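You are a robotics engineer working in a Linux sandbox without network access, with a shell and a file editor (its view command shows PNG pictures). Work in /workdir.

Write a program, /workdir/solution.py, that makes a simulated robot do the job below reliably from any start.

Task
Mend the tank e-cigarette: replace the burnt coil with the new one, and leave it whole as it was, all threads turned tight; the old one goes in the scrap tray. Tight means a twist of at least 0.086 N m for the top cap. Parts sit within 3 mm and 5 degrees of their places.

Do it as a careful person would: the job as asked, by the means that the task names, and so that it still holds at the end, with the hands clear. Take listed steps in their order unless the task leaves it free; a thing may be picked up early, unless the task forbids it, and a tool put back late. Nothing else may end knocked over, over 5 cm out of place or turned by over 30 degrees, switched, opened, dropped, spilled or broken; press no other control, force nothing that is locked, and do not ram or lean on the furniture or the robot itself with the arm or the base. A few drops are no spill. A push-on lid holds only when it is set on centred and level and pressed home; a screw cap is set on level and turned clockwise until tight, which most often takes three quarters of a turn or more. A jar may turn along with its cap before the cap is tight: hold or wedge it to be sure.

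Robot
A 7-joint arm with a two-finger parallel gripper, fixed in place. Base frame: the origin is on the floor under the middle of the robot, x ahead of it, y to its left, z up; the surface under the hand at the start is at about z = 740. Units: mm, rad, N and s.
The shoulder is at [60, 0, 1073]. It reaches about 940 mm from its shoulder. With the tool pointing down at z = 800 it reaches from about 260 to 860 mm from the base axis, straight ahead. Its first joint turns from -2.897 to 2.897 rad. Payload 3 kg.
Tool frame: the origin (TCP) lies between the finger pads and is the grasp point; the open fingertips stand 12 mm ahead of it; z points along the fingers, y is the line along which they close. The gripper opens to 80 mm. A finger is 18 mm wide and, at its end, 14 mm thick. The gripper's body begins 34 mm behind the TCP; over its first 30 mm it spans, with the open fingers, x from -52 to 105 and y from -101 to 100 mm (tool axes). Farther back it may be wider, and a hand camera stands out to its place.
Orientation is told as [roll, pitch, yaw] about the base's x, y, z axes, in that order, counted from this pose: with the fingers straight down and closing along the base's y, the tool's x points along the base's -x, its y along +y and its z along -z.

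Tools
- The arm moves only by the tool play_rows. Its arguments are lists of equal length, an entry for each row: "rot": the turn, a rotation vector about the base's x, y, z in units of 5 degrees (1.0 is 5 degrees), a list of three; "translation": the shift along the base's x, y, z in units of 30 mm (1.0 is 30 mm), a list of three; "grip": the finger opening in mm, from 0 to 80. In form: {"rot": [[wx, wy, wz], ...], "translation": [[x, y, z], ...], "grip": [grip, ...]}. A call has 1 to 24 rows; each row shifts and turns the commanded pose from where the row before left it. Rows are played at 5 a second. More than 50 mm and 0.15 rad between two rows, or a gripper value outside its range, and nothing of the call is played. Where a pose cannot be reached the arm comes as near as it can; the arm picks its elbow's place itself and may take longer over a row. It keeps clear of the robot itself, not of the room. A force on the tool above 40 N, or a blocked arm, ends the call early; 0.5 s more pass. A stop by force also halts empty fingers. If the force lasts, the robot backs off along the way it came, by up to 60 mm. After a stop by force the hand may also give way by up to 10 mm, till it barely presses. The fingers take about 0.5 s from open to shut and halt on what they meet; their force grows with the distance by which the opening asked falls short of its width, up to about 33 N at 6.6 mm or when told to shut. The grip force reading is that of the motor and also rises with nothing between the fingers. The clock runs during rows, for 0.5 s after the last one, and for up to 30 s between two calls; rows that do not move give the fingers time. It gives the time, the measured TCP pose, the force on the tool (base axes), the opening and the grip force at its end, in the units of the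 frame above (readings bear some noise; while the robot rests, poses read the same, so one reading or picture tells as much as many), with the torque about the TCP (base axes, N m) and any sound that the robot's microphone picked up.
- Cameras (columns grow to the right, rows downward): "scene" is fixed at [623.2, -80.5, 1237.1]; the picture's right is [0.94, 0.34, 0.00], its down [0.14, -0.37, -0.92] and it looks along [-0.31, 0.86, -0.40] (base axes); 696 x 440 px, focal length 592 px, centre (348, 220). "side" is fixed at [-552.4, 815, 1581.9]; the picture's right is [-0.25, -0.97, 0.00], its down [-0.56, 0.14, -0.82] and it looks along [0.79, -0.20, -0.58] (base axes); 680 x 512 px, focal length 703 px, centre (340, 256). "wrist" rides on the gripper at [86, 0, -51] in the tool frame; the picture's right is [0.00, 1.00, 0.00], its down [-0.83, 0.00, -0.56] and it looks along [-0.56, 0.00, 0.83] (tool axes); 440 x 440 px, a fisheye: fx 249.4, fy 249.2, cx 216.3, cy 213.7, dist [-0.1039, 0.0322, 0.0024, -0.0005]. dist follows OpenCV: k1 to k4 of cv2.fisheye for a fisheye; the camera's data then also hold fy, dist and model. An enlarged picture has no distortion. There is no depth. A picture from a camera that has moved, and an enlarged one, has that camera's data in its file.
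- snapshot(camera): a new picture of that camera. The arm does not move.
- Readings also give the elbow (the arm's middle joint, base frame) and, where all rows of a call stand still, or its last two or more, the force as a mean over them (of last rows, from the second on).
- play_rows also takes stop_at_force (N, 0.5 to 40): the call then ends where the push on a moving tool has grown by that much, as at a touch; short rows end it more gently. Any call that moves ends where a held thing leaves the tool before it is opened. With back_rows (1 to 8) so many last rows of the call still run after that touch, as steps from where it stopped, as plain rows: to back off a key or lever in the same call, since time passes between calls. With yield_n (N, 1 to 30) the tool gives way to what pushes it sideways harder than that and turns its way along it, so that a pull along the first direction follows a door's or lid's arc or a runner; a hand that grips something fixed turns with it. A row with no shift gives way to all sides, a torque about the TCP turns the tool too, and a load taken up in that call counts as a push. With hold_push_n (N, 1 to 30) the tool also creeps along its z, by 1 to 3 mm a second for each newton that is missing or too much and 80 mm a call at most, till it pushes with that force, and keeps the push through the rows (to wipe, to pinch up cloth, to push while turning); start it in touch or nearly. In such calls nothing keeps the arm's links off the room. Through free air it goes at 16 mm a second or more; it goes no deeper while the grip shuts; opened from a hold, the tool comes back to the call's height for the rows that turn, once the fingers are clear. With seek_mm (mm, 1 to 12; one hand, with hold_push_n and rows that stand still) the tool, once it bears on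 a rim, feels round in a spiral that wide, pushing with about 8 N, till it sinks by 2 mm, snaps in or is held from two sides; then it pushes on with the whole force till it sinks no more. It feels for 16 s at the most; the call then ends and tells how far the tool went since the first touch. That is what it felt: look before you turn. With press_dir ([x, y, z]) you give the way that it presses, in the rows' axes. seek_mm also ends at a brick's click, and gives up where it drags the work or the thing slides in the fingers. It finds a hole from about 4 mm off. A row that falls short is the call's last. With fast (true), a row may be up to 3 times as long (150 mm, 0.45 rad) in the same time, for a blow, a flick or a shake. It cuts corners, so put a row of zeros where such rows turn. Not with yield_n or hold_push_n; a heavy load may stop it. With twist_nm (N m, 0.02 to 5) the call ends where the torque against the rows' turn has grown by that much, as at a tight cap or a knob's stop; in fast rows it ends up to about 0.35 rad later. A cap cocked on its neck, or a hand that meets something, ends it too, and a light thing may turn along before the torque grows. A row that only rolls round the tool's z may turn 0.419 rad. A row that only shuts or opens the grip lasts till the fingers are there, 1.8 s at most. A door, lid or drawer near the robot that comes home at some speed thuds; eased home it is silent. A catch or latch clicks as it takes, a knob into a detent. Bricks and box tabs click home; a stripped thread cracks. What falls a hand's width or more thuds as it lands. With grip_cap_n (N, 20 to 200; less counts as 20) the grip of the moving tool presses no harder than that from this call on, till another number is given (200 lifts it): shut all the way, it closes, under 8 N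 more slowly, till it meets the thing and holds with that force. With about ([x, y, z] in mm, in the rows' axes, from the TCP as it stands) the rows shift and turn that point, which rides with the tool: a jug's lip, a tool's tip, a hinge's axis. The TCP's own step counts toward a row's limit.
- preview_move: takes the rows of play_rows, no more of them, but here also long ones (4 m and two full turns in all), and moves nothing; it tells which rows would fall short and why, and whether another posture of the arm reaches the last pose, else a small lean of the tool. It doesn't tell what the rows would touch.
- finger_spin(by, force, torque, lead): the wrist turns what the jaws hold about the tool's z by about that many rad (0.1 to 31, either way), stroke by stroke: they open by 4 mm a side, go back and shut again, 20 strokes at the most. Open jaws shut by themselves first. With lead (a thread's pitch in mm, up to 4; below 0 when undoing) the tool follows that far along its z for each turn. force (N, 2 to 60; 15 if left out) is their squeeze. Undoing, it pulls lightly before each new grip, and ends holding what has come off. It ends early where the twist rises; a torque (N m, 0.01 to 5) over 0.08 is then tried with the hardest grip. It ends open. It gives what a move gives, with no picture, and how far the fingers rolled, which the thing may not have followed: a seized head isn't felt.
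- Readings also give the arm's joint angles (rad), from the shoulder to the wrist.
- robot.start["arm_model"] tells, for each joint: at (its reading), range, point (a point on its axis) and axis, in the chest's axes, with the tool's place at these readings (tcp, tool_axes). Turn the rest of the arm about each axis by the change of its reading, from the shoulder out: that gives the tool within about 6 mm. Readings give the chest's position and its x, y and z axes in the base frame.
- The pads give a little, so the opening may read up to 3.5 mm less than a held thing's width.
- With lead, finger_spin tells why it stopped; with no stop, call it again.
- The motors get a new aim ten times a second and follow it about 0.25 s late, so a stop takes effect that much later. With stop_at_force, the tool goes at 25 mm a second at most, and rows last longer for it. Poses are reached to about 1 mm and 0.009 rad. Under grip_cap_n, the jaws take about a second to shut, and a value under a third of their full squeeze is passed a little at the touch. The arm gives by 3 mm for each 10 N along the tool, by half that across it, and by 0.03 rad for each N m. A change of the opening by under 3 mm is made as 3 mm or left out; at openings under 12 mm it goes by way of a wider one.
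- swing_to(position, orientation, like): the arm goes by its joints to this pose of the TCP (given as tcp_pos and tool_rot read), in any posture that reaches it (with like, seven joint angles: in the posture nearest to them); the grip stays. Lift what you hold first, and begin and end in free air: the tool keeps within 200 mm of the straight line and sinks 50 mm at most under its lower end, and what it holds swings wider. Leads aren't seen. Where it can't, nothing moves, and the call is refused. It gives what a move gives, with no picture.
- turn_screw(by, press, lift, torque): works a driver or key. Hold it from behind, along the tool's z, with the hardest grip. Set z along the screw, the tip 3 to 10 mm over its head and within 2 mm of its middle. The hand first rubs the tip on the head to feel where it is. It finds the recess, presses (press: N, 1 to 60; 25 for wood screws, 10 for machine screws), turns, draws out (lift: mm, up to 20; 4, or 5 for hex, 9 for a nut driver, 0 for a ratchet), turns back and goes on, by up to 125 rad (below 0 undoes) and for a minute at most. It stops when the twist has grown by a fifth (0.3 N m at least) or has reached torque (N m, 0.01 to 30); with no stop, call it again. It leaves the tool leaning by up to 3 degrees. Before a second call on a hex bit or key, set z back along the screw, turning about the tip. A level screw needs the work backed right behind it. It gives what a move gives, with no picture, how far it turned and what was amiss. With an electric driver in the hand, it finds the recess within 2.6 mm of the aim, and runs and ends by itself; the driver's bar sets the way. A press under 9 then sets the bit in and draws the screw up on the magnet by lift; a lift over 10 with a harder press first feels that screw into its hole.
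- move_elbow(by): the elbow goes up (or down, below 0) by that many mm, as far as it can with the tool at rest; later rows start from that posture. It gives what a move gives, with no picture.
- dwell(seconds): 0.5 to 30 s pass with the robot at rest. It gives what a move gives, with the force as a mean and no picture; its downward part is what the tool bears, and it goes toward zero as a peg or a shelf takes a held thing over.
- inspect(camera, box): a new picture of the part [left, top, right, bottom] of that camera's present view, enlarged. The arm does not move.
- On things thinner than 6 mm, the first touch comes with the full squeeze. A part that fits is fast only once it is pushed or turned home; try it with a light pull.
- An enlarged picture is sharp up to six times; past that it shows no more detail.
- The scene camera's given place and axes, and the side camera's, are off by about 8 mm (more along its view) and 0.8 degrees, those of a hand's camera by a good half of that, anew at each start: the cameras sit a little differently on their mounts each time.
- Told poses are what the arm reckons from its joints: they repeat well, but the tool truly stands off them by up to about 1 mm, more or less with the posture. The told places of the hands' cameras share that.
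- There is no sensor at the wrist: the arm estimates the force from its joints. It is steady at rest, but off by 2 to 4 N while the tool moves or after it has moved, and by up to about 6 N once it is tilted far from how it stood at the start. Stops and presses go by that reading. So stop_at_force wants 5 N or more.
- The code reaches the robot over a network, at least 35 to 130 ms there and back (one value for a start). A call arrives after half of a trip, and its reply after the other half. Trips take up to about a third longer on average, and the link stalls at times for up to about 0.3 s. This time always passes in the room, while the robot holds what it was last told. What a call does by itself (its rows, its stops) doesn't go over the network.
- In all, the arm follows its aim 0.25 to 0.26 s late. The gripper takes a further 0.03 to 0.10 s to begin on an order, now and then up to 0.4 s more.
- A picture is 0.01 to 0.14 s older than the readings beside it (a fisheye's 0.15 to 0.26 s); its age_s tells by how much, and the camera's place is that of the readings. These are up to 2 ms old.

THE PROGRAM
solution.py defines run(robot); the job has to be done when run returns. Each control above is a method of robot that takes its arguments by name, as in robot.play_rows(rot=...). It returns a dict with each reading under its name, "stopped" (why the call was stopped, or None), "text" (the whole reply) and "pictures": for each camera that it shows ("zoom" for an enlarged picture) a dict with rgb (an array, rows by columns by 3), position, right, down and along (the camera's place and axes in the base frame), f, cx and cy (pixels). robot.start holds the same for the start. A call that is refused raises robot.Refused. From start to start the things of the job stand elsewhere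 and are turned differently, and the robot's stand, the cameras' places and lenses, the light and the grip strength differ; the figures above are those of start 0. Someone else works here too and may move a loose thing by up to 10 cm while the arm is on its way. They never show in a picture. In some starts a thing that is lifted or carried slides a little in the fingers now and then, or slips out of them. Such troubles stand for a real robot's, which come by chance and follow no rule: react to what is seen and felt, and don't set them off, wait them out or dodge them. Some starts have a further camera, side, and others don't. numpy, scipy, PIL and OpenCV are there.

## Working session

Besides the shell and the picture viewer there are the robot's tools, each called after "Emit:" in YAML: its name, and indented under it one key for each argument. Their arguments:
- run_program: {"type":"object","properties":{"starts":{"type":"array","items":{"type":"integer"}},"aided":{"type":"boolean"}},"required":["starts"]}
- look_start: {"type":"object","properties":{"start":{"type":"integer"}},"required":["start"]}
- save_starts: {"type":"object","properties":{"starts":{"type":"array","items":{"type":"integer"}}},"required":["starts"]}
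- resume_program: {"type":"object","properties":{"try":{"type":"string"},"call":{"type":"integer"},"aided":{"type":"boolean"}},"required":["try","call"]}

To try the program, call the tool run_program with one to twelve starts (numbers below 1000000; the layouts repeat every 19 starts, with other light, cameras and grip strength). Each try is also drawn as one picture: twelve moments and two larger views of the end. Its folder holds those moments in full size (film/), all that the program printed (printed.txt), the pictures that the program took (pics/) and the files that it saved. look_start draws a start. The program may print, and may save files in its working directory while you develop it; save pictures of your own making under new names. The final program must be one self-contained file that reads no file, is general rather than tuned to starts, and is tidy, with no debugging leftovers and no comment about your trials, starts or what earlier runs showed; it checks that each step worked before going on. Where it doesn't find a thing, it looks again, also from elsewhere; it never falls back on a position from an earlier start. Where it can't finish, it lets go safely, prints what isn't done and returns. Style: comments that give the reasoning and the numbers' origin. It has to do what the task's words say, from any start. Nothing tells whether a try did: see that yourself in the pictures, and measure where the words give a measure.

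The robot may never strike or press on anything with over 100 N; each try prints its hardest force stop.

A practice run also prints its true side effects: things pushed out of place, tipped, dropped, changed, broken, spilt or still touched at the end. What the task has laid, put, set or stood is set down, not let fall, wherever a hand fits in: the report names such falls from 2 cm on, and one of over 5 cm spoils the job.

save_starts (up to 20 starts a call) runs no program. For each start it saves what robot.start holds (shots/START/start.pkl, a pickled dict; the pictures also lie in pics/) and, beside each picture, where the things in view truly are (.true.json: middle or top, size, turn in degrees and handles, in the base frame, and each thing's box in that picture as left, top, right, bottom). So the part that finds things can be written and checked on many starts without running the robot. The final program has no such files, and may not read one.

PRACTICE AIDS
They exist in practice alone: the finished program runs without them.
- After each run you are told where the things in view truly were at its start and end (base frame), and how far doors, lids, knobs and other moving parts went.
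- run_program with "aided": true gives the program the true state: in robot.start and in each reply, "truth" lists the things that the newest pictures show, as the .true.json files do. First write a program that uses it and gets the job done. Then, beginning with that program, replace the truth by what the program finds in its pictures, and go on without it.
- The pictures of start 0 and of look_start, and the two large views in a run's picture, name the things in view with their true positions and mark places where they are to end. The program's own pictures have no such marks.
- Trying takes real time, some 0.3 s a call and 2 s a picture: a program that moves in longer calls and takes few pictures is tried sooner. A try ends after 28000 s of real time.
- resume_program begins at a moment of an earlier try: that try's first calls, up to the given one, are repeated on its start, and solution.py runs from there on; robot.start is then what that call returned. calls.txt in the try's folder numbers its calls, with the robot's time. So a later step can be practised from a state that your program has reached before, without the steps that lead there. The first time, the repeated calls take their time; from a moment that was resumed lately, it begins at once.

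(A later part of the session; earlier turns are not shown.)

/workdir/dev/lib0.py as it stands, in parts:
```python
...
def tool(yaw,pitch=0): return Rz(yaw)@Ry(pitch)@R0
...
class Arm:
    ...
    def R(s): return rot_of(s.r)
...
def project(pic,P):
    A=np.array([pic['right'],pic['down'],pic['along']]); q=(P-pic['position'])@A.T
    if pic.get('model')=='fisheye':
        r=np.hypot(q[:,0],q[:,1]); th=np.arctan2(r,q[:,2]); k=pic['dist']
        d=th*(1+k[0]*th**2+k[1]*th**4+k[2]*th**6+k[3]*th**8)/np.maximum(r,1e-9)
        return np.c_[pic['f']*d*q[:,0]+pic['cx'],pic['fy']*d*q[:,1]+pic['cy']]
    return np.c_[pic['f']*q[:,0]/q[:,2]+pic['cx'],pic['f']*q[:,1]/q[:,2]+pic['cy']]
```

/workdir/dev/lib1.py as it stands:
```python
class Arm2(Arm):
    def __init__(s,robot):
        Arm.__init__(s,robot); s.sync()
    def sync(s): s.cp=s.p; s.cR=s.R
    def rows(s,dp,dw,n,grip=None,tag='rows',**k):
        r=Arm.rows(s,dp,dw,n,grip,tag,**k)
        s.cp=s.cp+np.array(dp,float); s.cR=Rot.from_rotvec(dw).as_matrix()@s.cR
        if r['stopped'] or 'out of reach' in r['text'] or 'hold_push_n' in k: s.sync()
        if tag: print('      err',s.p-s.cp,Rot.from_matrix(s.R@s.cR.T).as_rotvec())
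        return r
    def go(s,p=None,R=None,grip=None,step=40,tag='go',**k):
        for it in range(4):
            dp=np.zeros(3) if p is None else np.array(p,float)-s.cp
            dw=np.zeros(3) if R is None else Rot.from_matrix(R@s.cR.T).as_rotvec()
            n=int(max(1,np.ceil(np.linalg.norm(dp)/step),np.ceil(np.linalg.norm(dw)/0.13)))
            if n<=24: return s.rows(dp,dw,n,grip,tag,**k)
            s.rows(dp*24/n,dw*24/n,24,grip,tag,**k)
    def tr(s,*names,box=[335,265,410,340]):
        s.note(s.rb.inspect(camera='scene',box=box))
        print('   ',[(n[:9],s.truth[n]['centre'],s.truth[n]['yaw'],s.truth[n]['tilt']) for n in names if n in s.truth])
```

View /workdir/start0/pics/000_wrist.png

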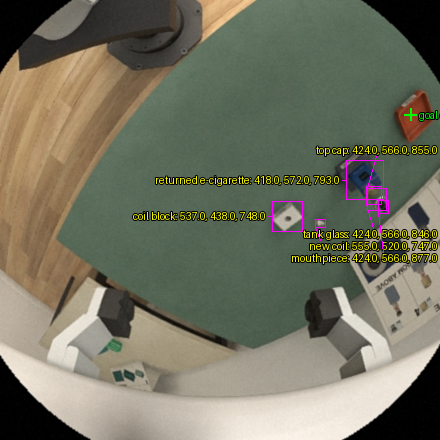

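View /workdir/start0/pics/000_scene.png

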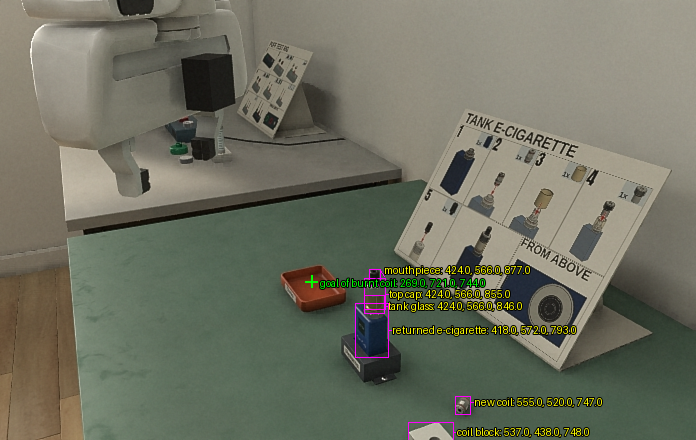

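```bash
cd /workdir; cat dev/mont.py; for r in 003 004 005 006 009 013 014 015 016; do echo $r $(ls runs/${r}_start0/pics | grep png); done; python -c "
import json,glob
for n in range(19):
    T={}
    for c in ['wrist','scene','side']:
        try:
            for t in json.load(open(f'shots/{n}/pics/000_{c}.true.json'))['things']: T[t['name']]=t
        except Exception as e: pass
    import pickle
    s=pickle.load(open(f'shots/{n}/start.pkl','rb'))
    g=lambda k:(T[k].get('centre') or T[k]['top'])[:2]+[T[k]['yaw']] if k in T else None
    print(n,'tank',g('top cap'),'coil',g('new coil'),'tray',g('scrap tray'),'block',g('coil block'),'tcp',[round(x) for x in s['tcp_pos']],list(s['pictures']))
"
```

```text
import sys,cv2,numpy as np,glob,os
# usage: mont.py out cols scale files...
out,cols,sc=sys.argv[1],int(sys.argv[2]),float(sys.argv[3]); fs=sys.argv[4:]
ims=[cv2.imread(f) for f in fs]
ims=[cv2.resize(i,None,fx=sc,fy=sc,interpolation=cv2.INTER_AREA if sc<1 else cv2.INTER_CUBIC) for i in ims]
h=max(i.shape[0] for i in ims);w=max(i.shape[1] for i in ims)
ims=[np.pad(i,((0,h-i.shape[0]),(0,w-i.shape[1]),(0,0))) for i in ims]
for f,i in zip(fs,ims): cv2.putText(i,'/'.join([f.split('/')[-3][:14] if f.count('/')>1 else '',os.path.basename(f)[:-4]]),(3,14),0,0.45,(0,255,255),1)
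while len(ims)%cols: ims.append(np.zeros_like(ims[0]))
cv2.imwrite(out,np.vstack([np.hstack(ims[r:r+cols]) for r in range(0,len(ims),cols)]))
003 000_scene.png 000_side.png 000_wrist.png 004_wrist.png 005_zoom.png 009_wrist.png 010_zoom.png 012_wrist.png 013_zoom.png 016_wrist.png 017_zoom.png 020_zoom.png 021_zoom.png 022_zoom.png 023_zoom.png
004 000_scene.png 000_side.png 000_wrist.png 024_wrist.png 025_zoom.png 028_wrist.png 029_zoom.png 032_wrist.png 033_zoom.png 034_zoom.png
005 034_zoom.png 037_zoom.png 038_zoom.png 039_wrist.png 040_zoom.png 046_wrist.png 047_zoom.png 049_wrist.png 050_zoom.png 055_wrist.png 056_zoom.png 066_zoom.png
006 077_wrist.png 078_zoom.png 083_wrist.png 084_zoom.png 087_wrist.png 088_zoom.png 102_zoom.png 103_wrist.png 104_zoom.png
009 095_zoom.png 099_zoom.png 101_zoom.png 102_wrist.png 103_zoom.png
013 104_wrist.png 105_zoom.png 110_wrist.png 111_zoom.png 113_wrist.png 114_zoom.png 116_wrist.png 117_zoom.png 120_wrist.png 121_zoom.png 125_wrist.png 126_zoom.png 128_wrist.png 129_zoom.png 131_wrist.png 132_zoom.png 133_zoom.png
014 133_zoom.png 136_wrist.png 137_zoom.png 138_zoom.png 143_wrist.png 144_zoom.png 145_zoom.png 149_wrist.png 150_zoom.png 151_zoom.png 156_wrist.png 157_zoom.png 158_zoom.png 162_wrist.png 163_zoom.png 164_zoom.png 168_wrist.png 169_zoom.png 170_zoom.png 175_wrist.png 176_zoom.png 177_zoom.png 181_wrist.png 182_zoom.png 183_zoom.png 188_wrist.png 189_zoom.png 190_zoom.png
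015 136_zoom.png 137_wrist.png 138_zoom.png 143_zoom.png 144_wrist.png 145_zoom.png
016 146_zoom.png 159_wrist.png 160_zoom.png 165_zoom.png 178_zoom.png 189_zoom.png
0 tank [424.0, 566.0, -45.0] coil [555.0, 520.0, -102.0] tray [269.0, 721.0, -45.0] block [537.0, 438.0, -45.0] tcp [338, 295, 1107] ['scene', 'wrist', 'side']
1 tank [389.0, 530.0, -45.0] coil [460.0, 517.0, -146.0] tray [315.0, 464.0, -97.0] block None tcp [-6, 503, 1128] ['scene', 'wrist', 'side']
2 tank [460.0, 530.0, -45.0] coil [454.0, 426.0, 154.0] tray [304.0, 686.0, -45.0] block [573.0, 403.0, -45.0] tcp [249, 408, 1041] ['scene', 'wrist', 'side']
3 tank [460.0, 601.0, -45.0] coil [364.0, 612.0, 73.0] tray [304.0, 757.0, -45.0] block None tcp [22, 554, 1121] ['scene', 'wrist', 'side']
4 tank [600.0, 150.0, -90.0] coil [644.0, 32.0, 43.0] tray [600.0, 370.0, -90.0] block [590.0, -20.0, -90.0] tcp [435, -206, 1084] ['scene', 'wrist', 'side']
5 tank [600.0, 100.0, -90.0] coil [625.0, -17.0, 51.0] tray [686.0, 149.0, -86.0] block None tcp [356, 432, 1068] ['scene', 'wrist', 'side']
6 tank [354.0, 636.0, -45.0] coil [377.0, 453.0, -31.0] tray [198.0, 792.0, -45.0] block None tcp [104, 474, 1117] ['scene', 'wrist', 'side']
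7 tank [354.0, 566.0, -45.0] coil [393.0, 628.0, 132.0] tray [198.0, 721.0, -45.0] block None tcp [-106, 473, 1093] ['scene', 'wrist', 'side']
8 tank [600.0, 100.0, -90.0] coil [507.0, -54.0, 58.0] tray [600.0, 320.0, -90.0] block [590.0, -70.0, -90.0] tcp [384, -118, 1066] ['scene', 'wrist', 'side']
9 tank [566.0, 566.0, -45.0] coil [617.0, 511.0, 103.0] tray [503.0, 655.0, 18.0] block None tcp [436, 21, 1087] ['scene', 'wrist', 'side']
10 tank [600.0, 100.0, -90.0] coil [479.0, -54.0, 172.0] tray [600.0, 320.0, -90.0] block [590.0, -70.0, -90.0] tcp [443, 7, 1065] ['scene', 'wrist', 'side']
11 tank [389.0, 530.0, -45.0] coil [369.0, 638.0, 1.0] tray [233.0, 686.0, -45.0] block None tcp [-8, 528, 1114] ['scene', 'wrist', 'side']
12 tank [424.0, 566.0, -45.0] coil [433.0, 397.0, 98.0] tray [269.0, 721.0, -45.0] block None tcp [398, 149, 1087] ['scene', 'wrist', 'side']
13 tank [389.0, 530.0, -45.0] coil [301.0, 535.0, -45.0] tray [233.0, 686.0, -45.0] block [502.0, 403.0, -45.0] tcp [377, 314, 1116] ['scene', 'wrist', 'side']
14 tank [460.0, 601.0, -45.0] coil [369.0, 748.0, 146.0] tray [372.0, 559.0, 46.0] block None tcp [5, 524, 1058] ['scene', 'wrist', 'side']
15 tank [460.0, 460.0, -45.0] coil [454.0, 383.0, 164.0] tray [304.0, 615.0, -45.0] block [573.0, 332.0, -45.0] tcp [387, 137, 1060] ['scene', 'wrist', 'side']
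16 tank [600.0, 100.0, -90.0] coil [643.0, -41.0, 101.0] tray [600.0, 320.0, -90.0] block [590.0, -70.0, -90.0] tcp [405, -172, 1144] ['scene', 'wrist', 'side']
17 tank [354.0, 636.0, -45.0] coil [332.0, 536.0, -7.0] tray [198.0, 792.0, -45.0] block [467.0, 509.0, -45.0] tcp [376, 306, 1119] ['scene', 'wrist', 'side']
18 tank [600.0, 150.0, -90.0] coil [693.0, 261.0, -127.0] tray [600.0, 370.0, -90.0] block [590.0, -20.0, -90.0] tcp [385, -53, 1071] ['scene', 'wrist', 'side']
```

```bash
cd /workdir; python dev/mont.py dev/a.png 4 0.8 runs/003_start0/pics/{005,010,013,017}_zoom.png runs/004_start0/pics/{025,029,033}_zoom.png runs/005_start0/pics/{040,047,050,056}_zoom.png runs/006_start0/pics/078_zoom.png
```

```text
(no output)
```

View /workdir/dev/a.png

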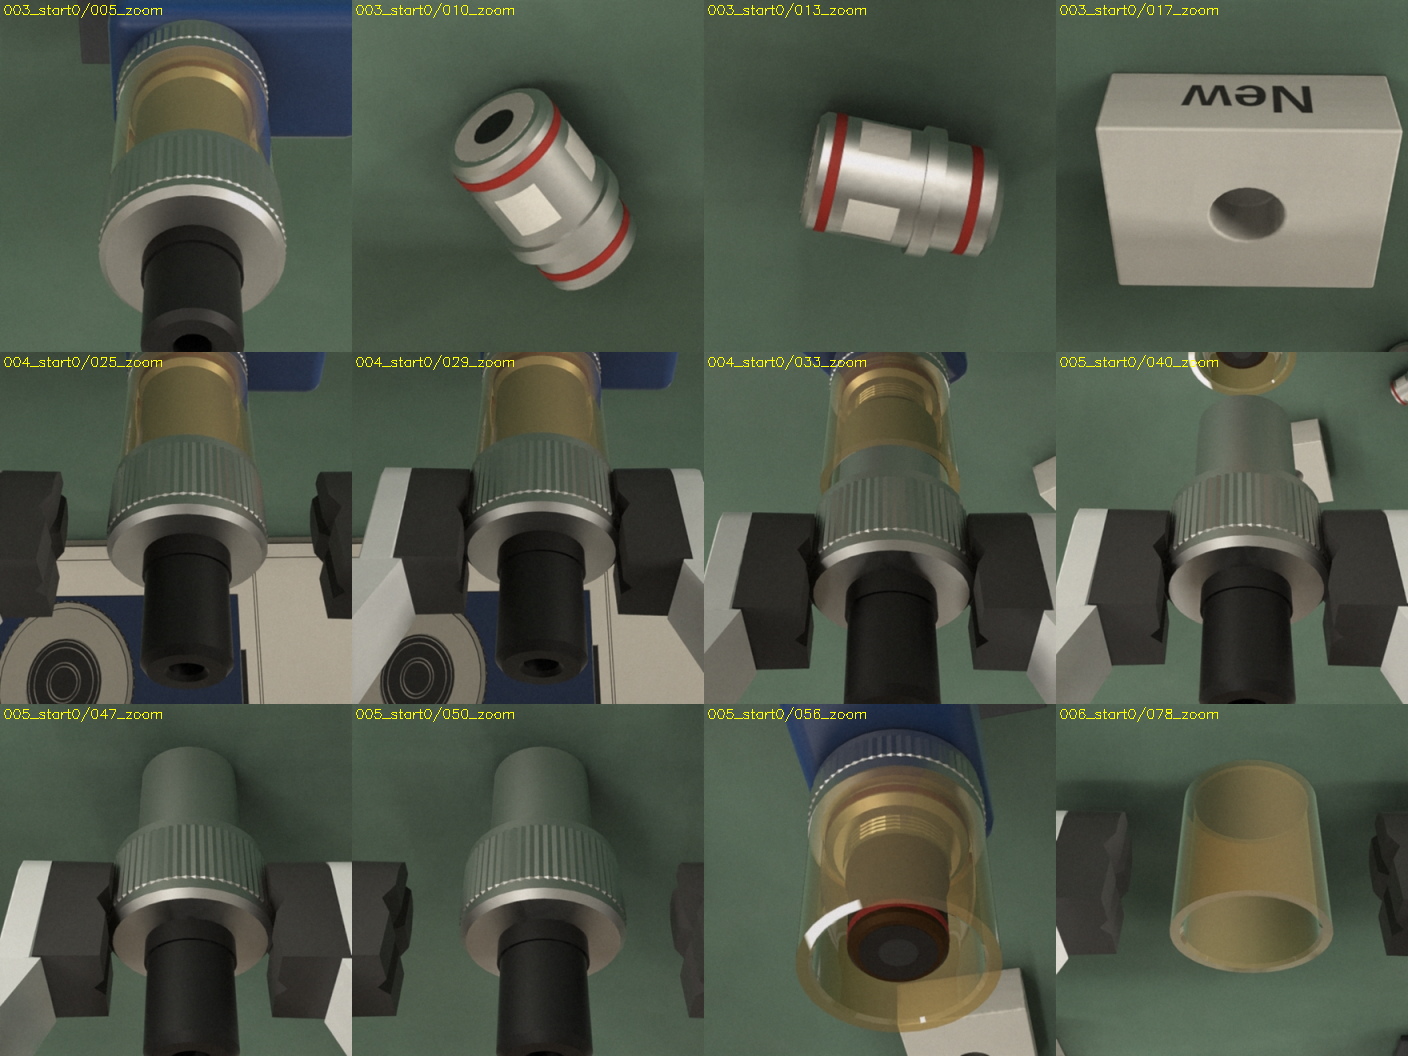

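```bash
cd /workdir; python dev/mont.py dev/a.png 4 0.8 runs/006_start0/pics/{084,088}_zoom.png runs/009_start0/pics/103_zoom.png runs/013_start0/pics/{105,111,114,117,121,126,129,132}_zoom.png runs/014_start0/pics/137_zoom.png
```

```text
(no output)
```

View /workdir/dev/a.png

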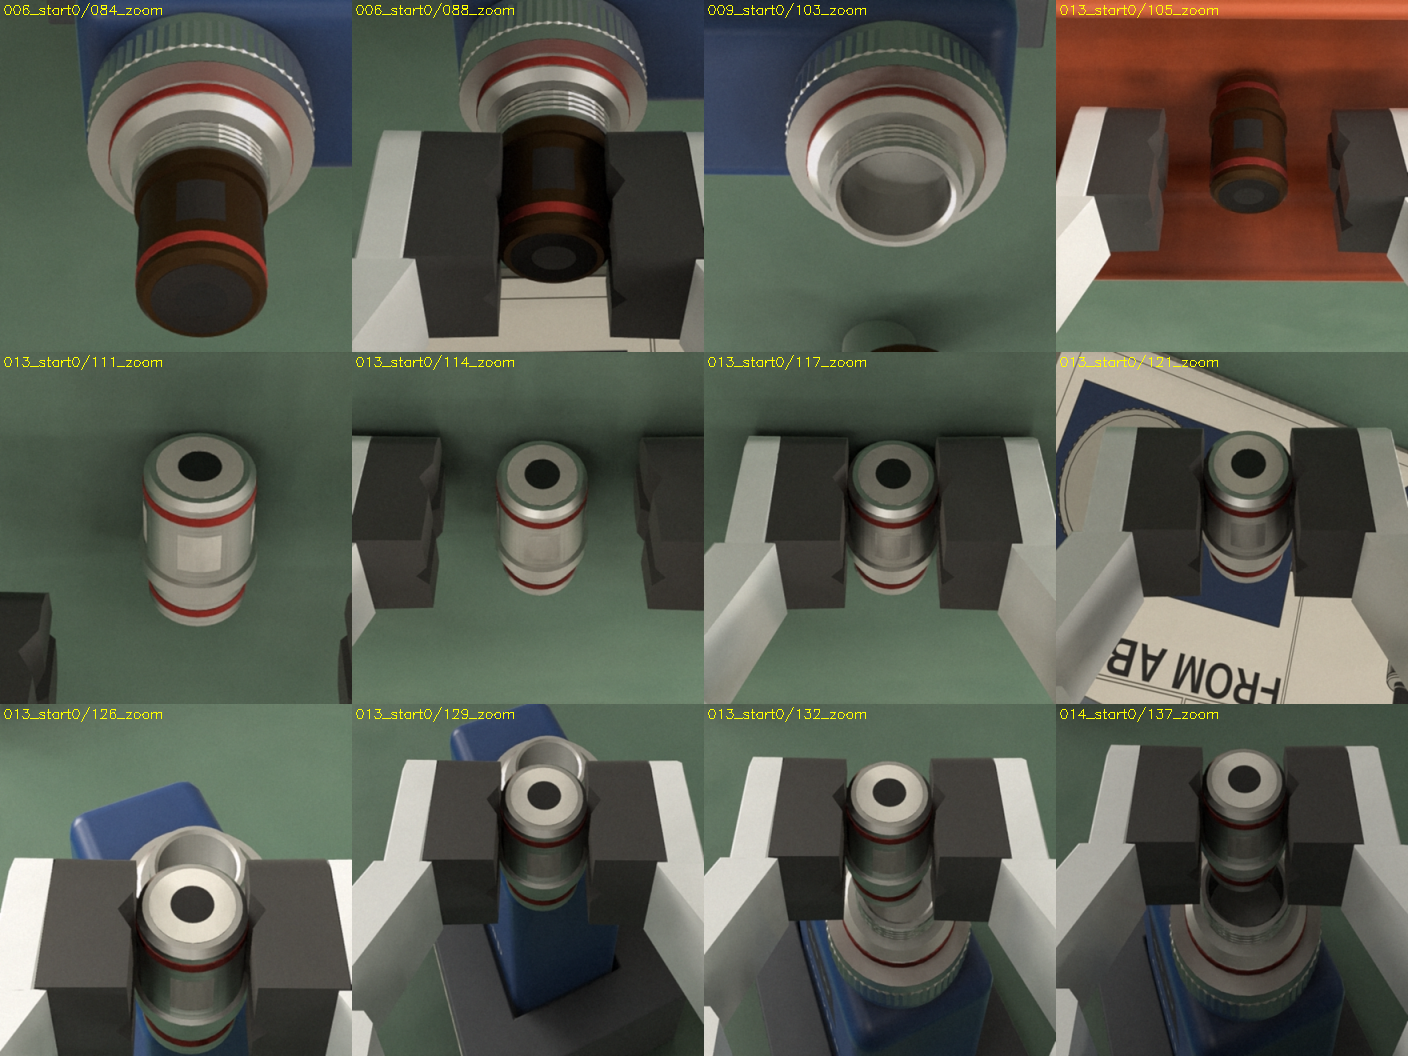

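```bash
cd /workdir; cat > dev/e11.py <<'EOF'
def run(robot):
    a=Arm2(robot); D=[]
    w=robot.start['pictures']['wrist']
    A0=np.array([w['right'],w['down'],w['along']])@a.R; c0=(np.array(w['position'])-a.p)@a.R
    def shot(tag,pt,half):
        pic=dict(w); R=a.R; A=A0@R.T
        pic.update(position=a.p+R@c0,right=A[0],down=A[1],along=A[2])
        u=project(pic,np.array([pt],float))[0]
        u=np.clip(u,half,440-half)
        r=robot.inspect(camera='wrist',box=[int(u[0]-half),int(u[1]-half),int(u[0]+half),int(u[1]+half)])
        D.append(dict(tag=tag,p=a.p,R=a.R,o=a.r['opening'],pic=r['pictures']['zoom'],q=a.r['joint angles']))
    E=np.array([424.26,565.69,871]); az=np.arctan2(E[1],E[0]-60)
    F=np.array([340,440,900.])
    a.go(np.r_[F[:2],1000],tool(az),tag='')
    a.go(F,tag='')
    for o in (80,40,14):
        a.rows([0,0,0],[0,0,0],4,grip=o,tag='')
        if o>20:
            for s in (-1,1): shot('pad',a.p+a.R@[9,s*(o/2+7),0],42)
        else: shot('pad',a.p+a.R@[9,0,0],65)
    a.go(np.r_[E[:2],930],grip=50,tag='')
    for y in (-1.5,0,1.5,3.0):
        a.go(np.r_[E[:2],930],tool(az+y),tag='')
        shot('tank',E+[0,0,-10],55)
        a.go(np.r_[E[:2],871],tag='')
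        shot('tank',E+[0,0,-5],70)
        print(a.r['joint angles'],a.p)
    a.go(np.r_[E[:2],960],tool(az+1.5),tag='')
    a.go(np.r_[E[:2],960],tool(az),tag='')
    C=np.array([555,520,747.])
    for y in (0,1.5,3.0):
        a.go(np.r_[C[:2],900],tool(az+y),tag='')
        shot('coil',C,37)
    pickle.dump(D,open('cal.pkl','wb'))
EOF
cat dev/lib0.py dev/lib1.py dev/e11.py > solution.py
```

```text
(no output)
```

Emit:
run_program:
  starts: [0]
  aided: true

```text
start 0: the program ran to its end; ended at 41 s after 35 calls; force stops 0; side effects: none; picture: runs/019_start0/film.png
truly, at the start (base frame, mm): tank glass middle [424.0, 566.0, 846.0], turned -45.0 degrees; new coil middle [555.0, 520.0, 747.0], turned -102.0 degrees; top cap middle [424.0, 566.0, 855.0], turned -45.0 degrees; mouthpiece middle [424.0, 566.0, 877.0], turned -45.0 degrees; scrap tray top [269.0, 721.0, 744.0], turned -45.0 degrees; returned e-cigarette middle [418.0, 572.0, 793.0], turned -45.0 degrees; coil block middle [537.0, 438.0, 748.0], turned -45.0 degrees
truly, at the end (base frame, mm): tank glass middle [424.0, 566.0, 846.0], turned -45.0 degrees; new coil middle [555.0, 520.0, 747.0], turned -102.0 degrees; top cap middle [424.0, 566.0, 855.0], turned -45.0 degrees; mouthpiece middle [424.0, 566.0, 877.0], turned -45.0 degrees; scrap tray top [269.0, 721.0, 744.0], turned -45.0 degrees; coil block middle [537.0, 438.0, 748.0], turned -45.0 degrees; returned e-cigarette middle [418.0, 572.0, 793.0], turned -45.0 degrees; tank leaflet middle [575.0, 848.0, 873.0], turned -42.0 degrees; scrap tray middle [269.0, 721.0, 751.0], turned -45.0 degrees
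[1.306, 0.649, -0.351, 1.709, 0.29, 0.831, 1.321] [424.9 566.  871.3]
[1.108, 0.621, -0.124, 1.714, 0.101, 0.813, -0.065] [424.3 565.7 870.6]
[0.885, 0.623, 0.129, 1.712, -0.108, 0.813, -1.431] [425.1 565.9 870.6]
[0.658, 0.66, 0.391, 1.705, -0.321, 0.84, -2.808] [424.2 566.2 870.6]
```

```bash
cd /workdir; R=runs/019_start0; python dev/mont.py dev/a.png 4 0.8 $(ls $R/pics/*zoom.png | head -13 | sed -n '1,3p;5,13p'); cat $R/pics/000_wrist.json; echo; cat $(ls $R/pics/*zoom.json | head -1)
```

```text
{"position": [251.4, 296.8, 1158.5], "right": [0.002, 1.0, -0.0012], "down": [0.8278, -0.001, 0.5611], "along": [0.5611, -0.0022, -0.8278], "f": 249.4, "cx": 216.3, "cy": 213.7, "fy": 249.2, "dist": [-0.1039, 0.0322, 0.0024, -0.0005], "model": "fisheye", "age_s": 0.228}
{"position": [293.6, 368.8, 951.2], "right": [-0.8406, 0.5417, 0.0], "down": [0.4484, 0.6958, 0.5611], "along": [0.3039, 0.4717, -0.8278], "f": 721.5, "cx": 673.5, "cy": -114.2, "age_s": 0.239}
```

View /workdir/dev/a.png

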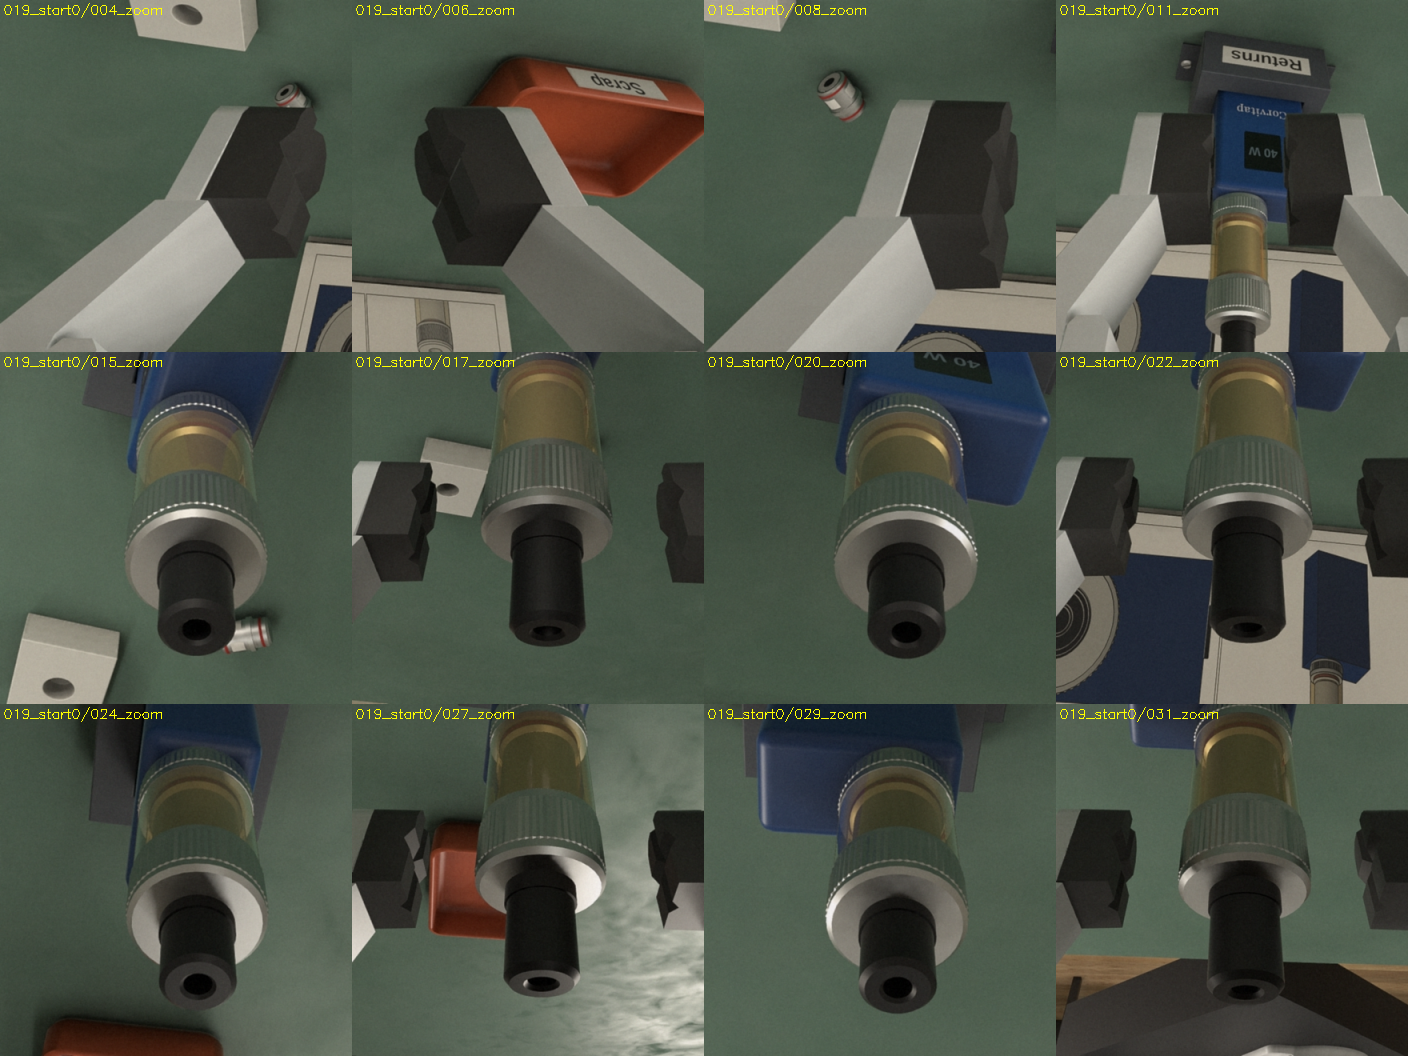

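```bash
cd /workdir; cat > dev/m1.py <<'EOF'
# measuring tool: bundle adjustment of camera offset + ring sizes from edges
import numpy as np, cv2, pickle, json, sys
from scipy.spatial.transform import Rotation as Rot
from scipy.optimize import least_squares
from scipy.ndimage import map_coordinates
np.set_printoptions(precision=2, suppress=True, linewidth=160)
def load(run,n,kind='zoom'):
    b=f'runs/{run:03d}_start0/pics/{n:03d}_{kind}'
    d=json.load(open(b+'.json')); d['rgb']=cv2.imread(b+'.png')[:,:,::-1].copy(); return d
def cam(pic,dl):
    A=np.array([pic['right'],pic['down'],pic['along']]); u,_,v=np.linalg.svd(A); A=u@v
    return np.array(pic['position'])+A.T@dl[:3], Rot.from_rotvec(dl[3:6]).as_matrix()@A
def proj(pic,dl,P):
    c,A=cam(pic,dl); q=(P-c)@A.T
    return pic['f']*q[:,:2]/q[:,2:]+[pic['cx'],pic['cy']]
def ray(pic,dl,u):
    c,A=cam(pic,dl); d=np.r_[(np.array(u)-[pic['cx'],pic['cy']])/pic['f'],1]@A
    return c,d/np.linalg.norm(d)
def show(ims,fn,cols=3):
    while len(ims)%cols: ims.append(np.zeros_like(ims[0]))
    cv2.imwrite(fn,np.vstack([np.hstack(ims[r:r+cols]) for r in range(0,len(ims),cols)])[:,:,::-1])
def grid(pic,sc=2,gam=0.6,crop=None):
    im=(255*(pic['rgb']/255.)**gam).astype(np.uint8)
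    im=cv2.resize(im,None,fx=sc,fy=sc,interpolation=cv2.INTER_CUBIC)
    for k in range(0,440,50):
        cv2.putText(im,str(k),(k*sc+2,10),0,0.4,(255,255,0)); cv2.putText(im,str(k),(0,k*sc+10),0,0.4,(255,255,0))
        for j in range(0,440,50): cv2.drawMarker(im,(int((k+.5)*sc),int((j+.5)*sc)),(255,255,0),0,7)
    return im
EOF
python - <<'EOF'
import sys; sys.path.insert(0,'dev')
from m1 import *
D=pickle.load(open('runs/019_start0/cal.pkl','rb'))
print([(i,d['tag'],d['o'],d['pic']['f']) for i,d in enumerate(D)])
show([grid(D[2]['pic']),grid(D[4]['pic'])],'dev/a.png',2)
EOF
```

```text
[(0, 'pad', 79.9, 721.5), (1, 'pad', 79.9, 748.2), (2, 'pad', 40.0, 893.3), (3, 'pad', 40.0, 910.8), (4, 'pad', 14.0, 626.3), (5, 'tank', 50.0, 949.3), (6, 'tank', 50.0, 568.8), (7, 'tank', 50.0, 949.3), (8, 'tank', 50.0, 563.6), (9, 'tank', 50.0, 948.1), (10, 'tank', 50.0, 565.2), (11, 'tank', 50.0, 948.1), (12, 'tank', 50.0, 564.4), (13, 'coil', 50.0, 1372.6), (14, 'coil', 50.0, 1375.0), (15, 'coil', 50.0, 1372.6)]
```

View /workdir/dev/a.png

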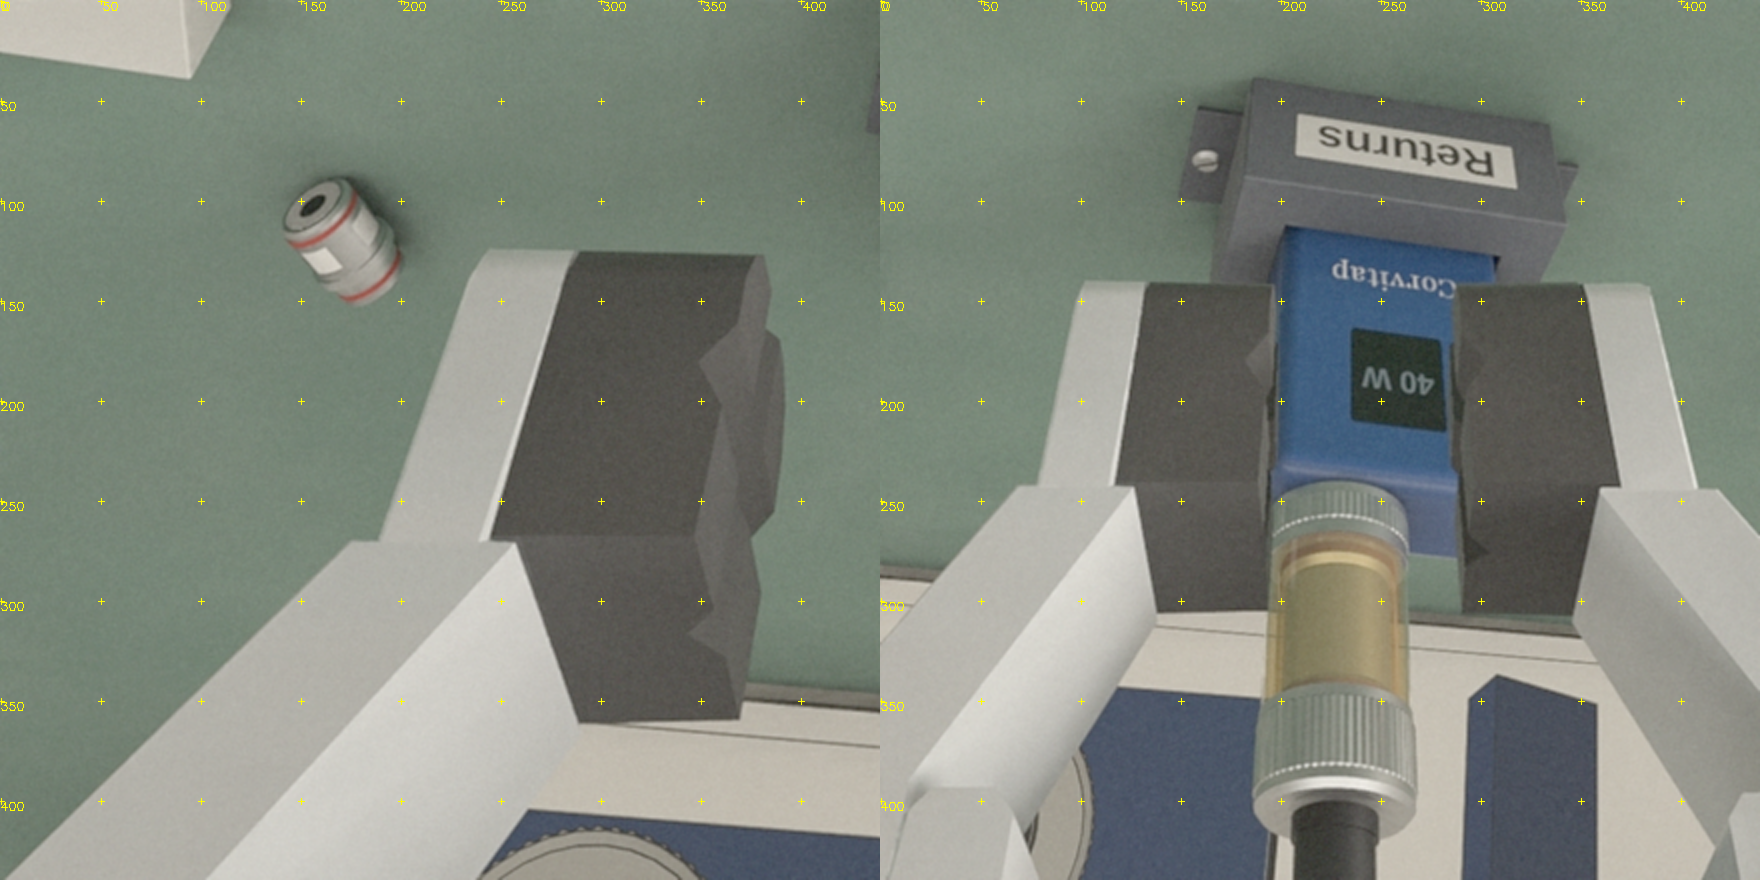

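```bash
cd /workdir; cat >> dev/m1.py <<'EOF'
def unit(v): return v/np.linalg.norm(v,axis=-1,keepdims=True)
def grads(pic):
    if 'g' not in pic:
        I=cv2.GaussianBlur(pic['rgb'].astype(np.float32),(0,0),1.0)
        pic['g']=np.dstack([cv2.Sobel(I,-1,1,0)/8,cv2.Sobel(I,-1,0,1)/8])
    return pic['g']
def samp(img,u):
    u=u.astype(np.float32)
    return np.concatenate([cv2.remap(np.ascontiguousarray(img[:,:,k:k+3]),u[...,0],u[...,1],cv2.INTER_LINEAR) for k in (0,3)],-1)
def edges(pic,u,n,k):
    s=np.arange(-k,k+.01,.25); g=samp(grads(pic),u[:,None]+s[None,:,None]*n[:,None])
    e=np.linalg.norm(g[...,:3]*n[:,None,:1]+g[...,3:]*n[:,None,1:],axis=-1)
    al=e/np.sqrt((g**2).sum(-1)+1.5**2)
    pk=np.zeros_like(e,bool); pk[:,1:-1]=(e[:,1:-1]>=e[:,:-2])&(e[:,1:-1]>e[:,2:])
    sc=pk*np.sqrt(e)*al**4*np.exp(-(s/k)**2)
    j=sc.argmax(1); i=np.arange(len(u))
    return s[j],(sc[i,j]>0)*al[i,j]**4
def frame(o,a,eye):
    d=eye-o; u=unit(d-a*(d@a)); return u,np.cross(a,u),d@u
def pts(spec,o,a,eye):
    """spec: list of ('r',r,z) or ('w',r,z0,z1); returns id, theta, r-index.."""
    u,v,d=frame(o,a,eye); out=[]
    for i,s in enumerate(spec):
        if s[0]=='r':
            th=np.linspace(-np.pi,np.pi,72,endpoint=False); z=np.full(72,s[2])
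            T=-np.sin(th)[:,None]*u+np.cos(th)[:,None]*v
        else:
            z=np.tile(np.linspace(s[2],s[3],12),2); th=np.repeat([-1,1],12)*np.arccos(s[1]/d); T=np.tile(a,(24,1))
        out.append((np.full(len(z),i),o+z[:,None]*a+s[1]*(np.cos(th)[:,None]*u+np.sin(th)[:,None]*v),T))
    return [np.concatenate(x) for x in zip(*out)]
def visible(P,o,a,eye,prof):
    Q=P[:,None]+unit(eye-P)[:,None]*np.arange(.5,60,.5)[None,:,None]-o
    z=Q@a; r=np.linalg.norm(Q-z[...,None]*a,axis=-1)
    return ~(r<np.interp(z,*np.array(prof).T,left=0,right=0)-.35).any(1)
def draw(pic,dl,spec,o,a,prof,sc=2,gam=.6):
    im=(255*(pic['rgb']/255.)**gam).astype(np.uint8); im=cv2.resize(im,None,fx=sc,fy=sc,interpolation=cv2.INTER_CUBIC)
    eye=cam(pic,dl)[0]; I,P,T=pts(spec,o,a,eye); ok=visible(P,o,a,eye,prof)
    cols=[(255,255,0),(0,255,255),(255,0,255),(255,255,255),(0,255,0),(255,128,0)]
    for i,p in zip(I[ok],proj(pic,dl,P[ok])): cv2.circle(im,tuple(np.round((p+.5)*sc*16-8).astype(int)),20,cols[i%6],-1,cv2.LINE_AA,4)
    return im
EOF
python - <<'EOF'
import sys; sys.path.insert(0,'dev')
from m1 import *
D=pickle.load(open('runs/019_start0/cal.pkl','rb'))
U=[(246,346),(245,349),(252.5,349),(241,344),(249,351),(236,349),(241,354),(237.5,359)]
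def f(x): return np.r_[np.concatenate([proj(d['pic'],x,x[None,6:9])[0]-u for d,u in zip(D[5:13],U)]),x[:3]/5,x[3:6]/0.008,(x[8]-888)/.3]
s=least_squares(f,np.r_[np.zeros(6),424,566,888]); print(s.x[:3],np.degrees(s.x[3:6]),s.x[6:],s.fun)
x=s.x
spec=[('r',2.5,51),('r',5.8,51),('r',7,49.7),('r',7,37.5),('r',7,35),('r',12,35),('r',13,33.5),('r',13,22),('w',7,36,49),('w',13,22,33),('w',12.5,-3,20),('r',12.5,-4)]
prof=[(-4,12.5),(21,12.5),(21.01,13),(33.5,13),(35,12),(35.01,7),(49.7,7),(51,5.8)]
show([draw(D[i]['pic'],x,spec,x[6:9]-[0,0,51],np.array([0,0,1.]),prof) for i in (7,8)],'dev/a.png',2)
np.save('dev/x0.npy',x)
EOF
```

```text
[-0.82 -1.05  2.9 ] [0.03 0.64 0.46] [423.74 566.77 888.02] [-1.23  1.96 -1.3   1.02 -0.51 -3.07  1.06  1.54 -0.81  3.48  0.89  3.35  2.05 -2.38 -0.13 -5.87 -0.16 -0.21  0.58  0.06  1.39  1.01  0.08]
```

View /workdir/dev/a.png

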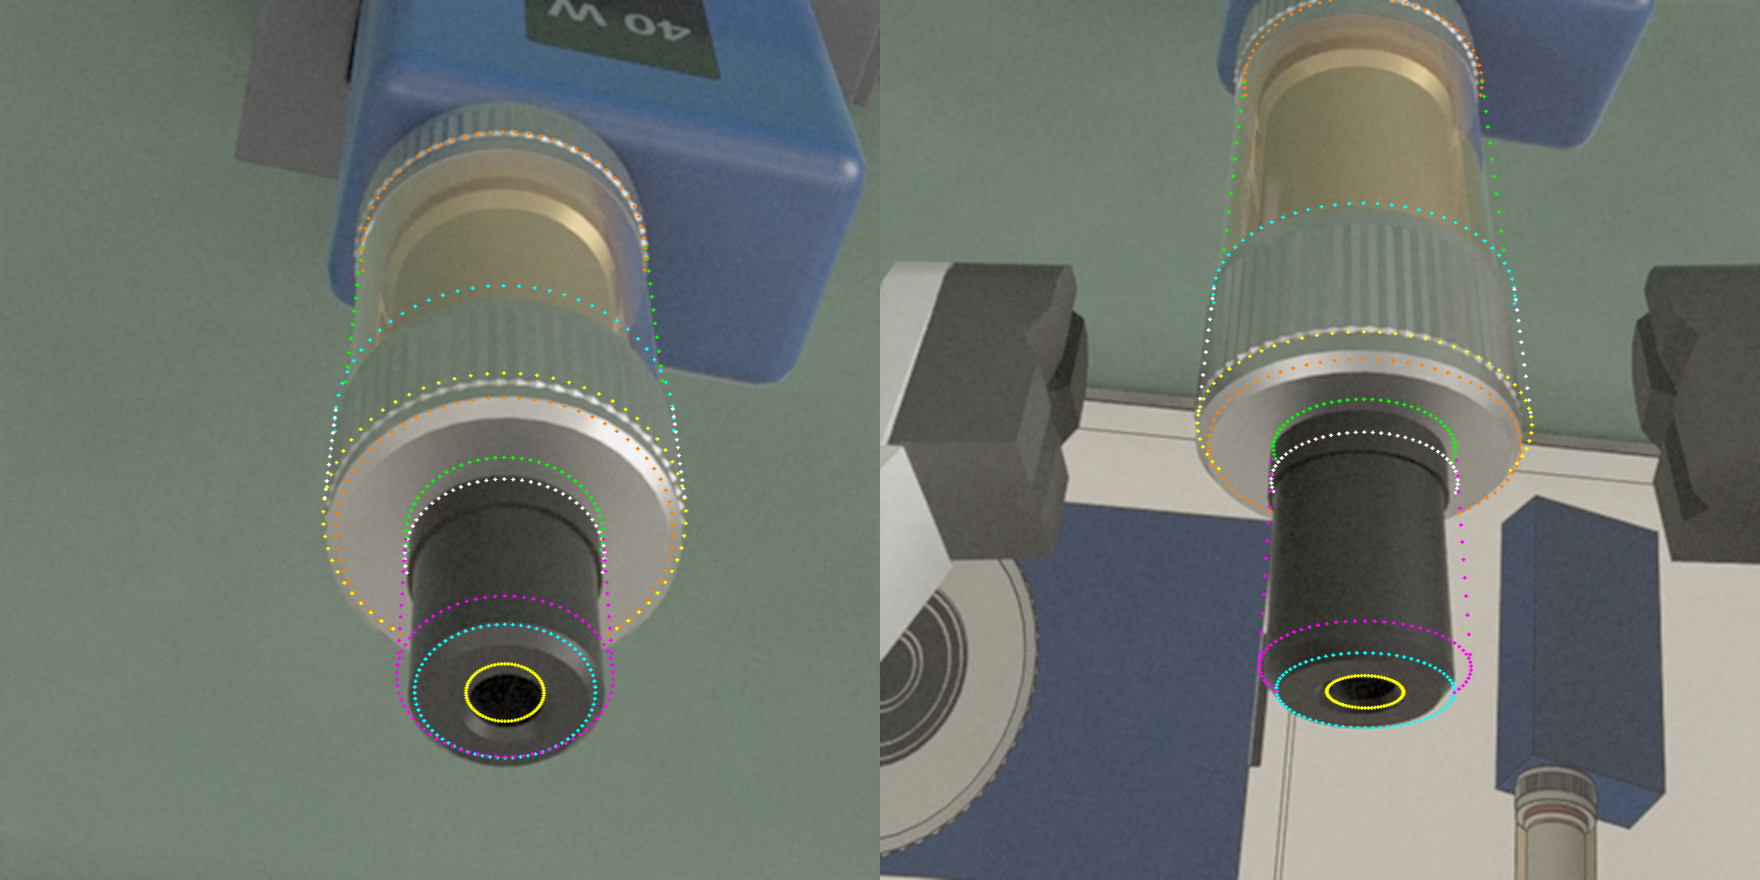

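```bash
cd /workdir; cat >> dev/m1.py <<'EOF'
def refine(views,spec,prof,dl,freecam=False,sp=0.4,ks=(6,4,3,2.5),sa=0.004,ss=0.7,hide=None):
    """views: list of [pic,o,a]; spec list; all sizes free with weak prior"""
    S0=np.array([[s[1],s[2] if s[0]=='r' else 0] for s in spec]); S=S0.copy(); n=len(spec); m=len(views)
    X=np.r_[dl,np.zeros(6*m),S.ravel()]
    def unpack(X):
        S=X[6+6*m:].reshape(n,2)
        sp_=[('r',S[i,0],S[i,1]) if s[0]=='r' else ('w',S[i,0],s[2],s[3]) for i,s in enumerate(spec)]
        return X[:6],[(v[1]+X[6+6*j:9+6*j],Rot.from_rotvec(X[9+6*j:12+6*j]).apply(v[2])) for j,v in enumerate(views)],sp_
    for k in ks:
        d,poses,sp_=unpack(X); obs=[]
        for v,(o,a) in zip(views,poses):
            pic=v[0]; eye=cam(pic,d)[0]; I,P,T=pts(sp_,o,a,eye); ok=visible(P,o,a,eye,prof)
            u=proj(pic,d,P); t=unit(proj(pic,d,P+.1*T)-u); nn=np.c_[t[:,1],-t[:,0]]
            ok&=((u>8)&(u<432)).all(1)
            s,w=edges(pic,u,nn,k*pic['f']/np.linalg.norm(o-eye)/7); obs.append((I,u+s[:,None]*nn,nn,w*ok,ok))
        def f(X):
            d,poses,sp_=unpack(X); R=[]
            for v,(o,a),(I,e,nn,w,ok) in zip(views,poses,obs):
                P=pts(sp_,o,a,cam(v[0],d)[0])[1]; R.append(((proj(v[0],d,P)-e)*nn).sum(1)*np.sqrt(w))
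            V=X[6:6+6*m].reshape(m,6)
            return np.r_[np.concatenate(R),(X[:6]-dl)/(np.array([3,3,3,.01,.01,.01]) if freecam else 1e-4),(V[:,:3]/sp).ravel(),(V[:,3:]/sa).ravel(),(X[6+6*m:]-S0.ravel())/ss]
        N=sum(len(o[0]) for o in obs)
        def loss(z):
            r=np.array([np.log1p(z),1/(1+z),-1/(1+z)**2]); r[0,N:]=z[N:]; r[1,N:]=1; r[2,N:]=0; return r
        sol=least_squares(f,X,loss=loss,f_scale=0.7,max_nfev=8,x_scale='jac'); X=sol.x
    d,poses,sp_=unpack(X); I=np.concatenate([o[0] for o in obs]); W=np.concatenate([o[3] for o in obs]); OK=np.concatenate([o[4] for o in obs]); r=sol.fun[:N]
    for i,s in enumerate(sp_):
        g=(I==i)&OK; print(s[0],np.array(s[1:]),'n',g.sum(),'good %.2f'%np.mean((W[g]>.5)&(np.abs(r[g])<.8)))
    print('cam',d[:3],np.degrees(d[3:])); V=X[6:6+6*m].reshape(m,6); print(np.c_[V[:,:3],np.degrees(V[:,3:])])
    return d,poses,sp_
EOF
cat > dev/m2.py <<'EOF'
import sys; sys.path.insert(0,'dev')
from m1 import *
D=pickle.load(open('runs/019_start0/cal.pkl','rb')); x=np.load('dev/x0.npy')
spec=[('r',2.4,50.7),('r',5.1,51.3),('r',6.3,50),('r',6.8,39),('r',6.8,36),('r',11,36),('r',12.3,34.7),('r',12.9,33.7),('r',12.7,22.5),('w',6.3,40,49),('w',12.9,23,33),('w',12.4,-2,20),('r',12.5,-3.7),('r',12.5,-9)]
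prof=[(-10,12.4),(22,12.4),(22.01,12.8),(33.7,12.8),(36,11),(36.01,6.8),(39,6.8),(39.01,6.3),(50,6.3),(51.3,5.1)]
Z=np.array([0,0,1.])
V=[[d['pic'],x[6:9]-[0,0,51],Z] for d in D[5:13]]
d,poses,sp=refine(V,spec,prof,x[:6],True,sp=0.15,sa=0.002)
np.save('dev/x1.npy',np.r_[d,np.mean([p[0] for p in poses],0)]); print(np.mean([p[0] for p in poses],0))
show([draw(V[i][0],d,sp,*poses[i],prof)[:,200:800] for i in (2,3,6)],'dev/a.png',3)
EOF
time python dev/m2.py
```

```text
r [ 2.4 50.7] n 0 good nan
r [ 5.37 51.67] n 576 good 0.78
r [ 6.35 50.66] n 565 good 0.59
r [ 6.86 38.91] n 376 good 0.83
r [ 6.84 35.97] n 344 good 0.82
r [11.73 35.96] n 472 good 0.86
r [12.72 34.92] n 472 good 0.79
r [13.   33.82] n 440 good 0.47
r [12.77 22.27] n 296 good 0.79
w [ 6.33 40.   49.  ] n 192 good 0.82
w [13. 23. 33.] n 192 good 0.77
w [12.5 -2.  20. ] n 192 good 0.58
r [12.89 -3.45] n 276 good 0.72
r [ 12.81 -10.17] n 221 good 0.68
cam [-1.08 -1.77  1.87] [0.28 0.34 0.28]
[[-0.08  0.25 -0.16 -0.15  0.14 -0.  ]
 [ 0.39 -0.24 -0.25  0.04  0.1   0.  ]
 [-0.22  0.45  0.38 -0.01  0.01 -0.  ]
 [ 0.35 -0.09 -0.07  0.05  0.06  0.  ]
 [ 0.14 -0.33 -0.44  0.08  0.16  0.  ]
 [ 0.39 -0.05 -0.34  0.17  0.01 -0.  ]
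 [-0.05 -0.06  0.32  0.06  0.14  0.  ]
 [-0.13  0.2   0.56  0.12  0.03  0.  ]]
[423.84 566.79 837.02]
numpy/_core/fromnumeric.py:3860: RuntimeWarning: Mean of empty slice.
  return _methods._mean(a, axis=axis, dtype=dtype,
numpy/_core/_methods.py:144: RuntimeWarning: invalid value encountered in scalar divide
  ret = ret.dtype.type(ret / rcount)

real	0m13.814s
user	0m17.412s
sys	0m0.253s
```

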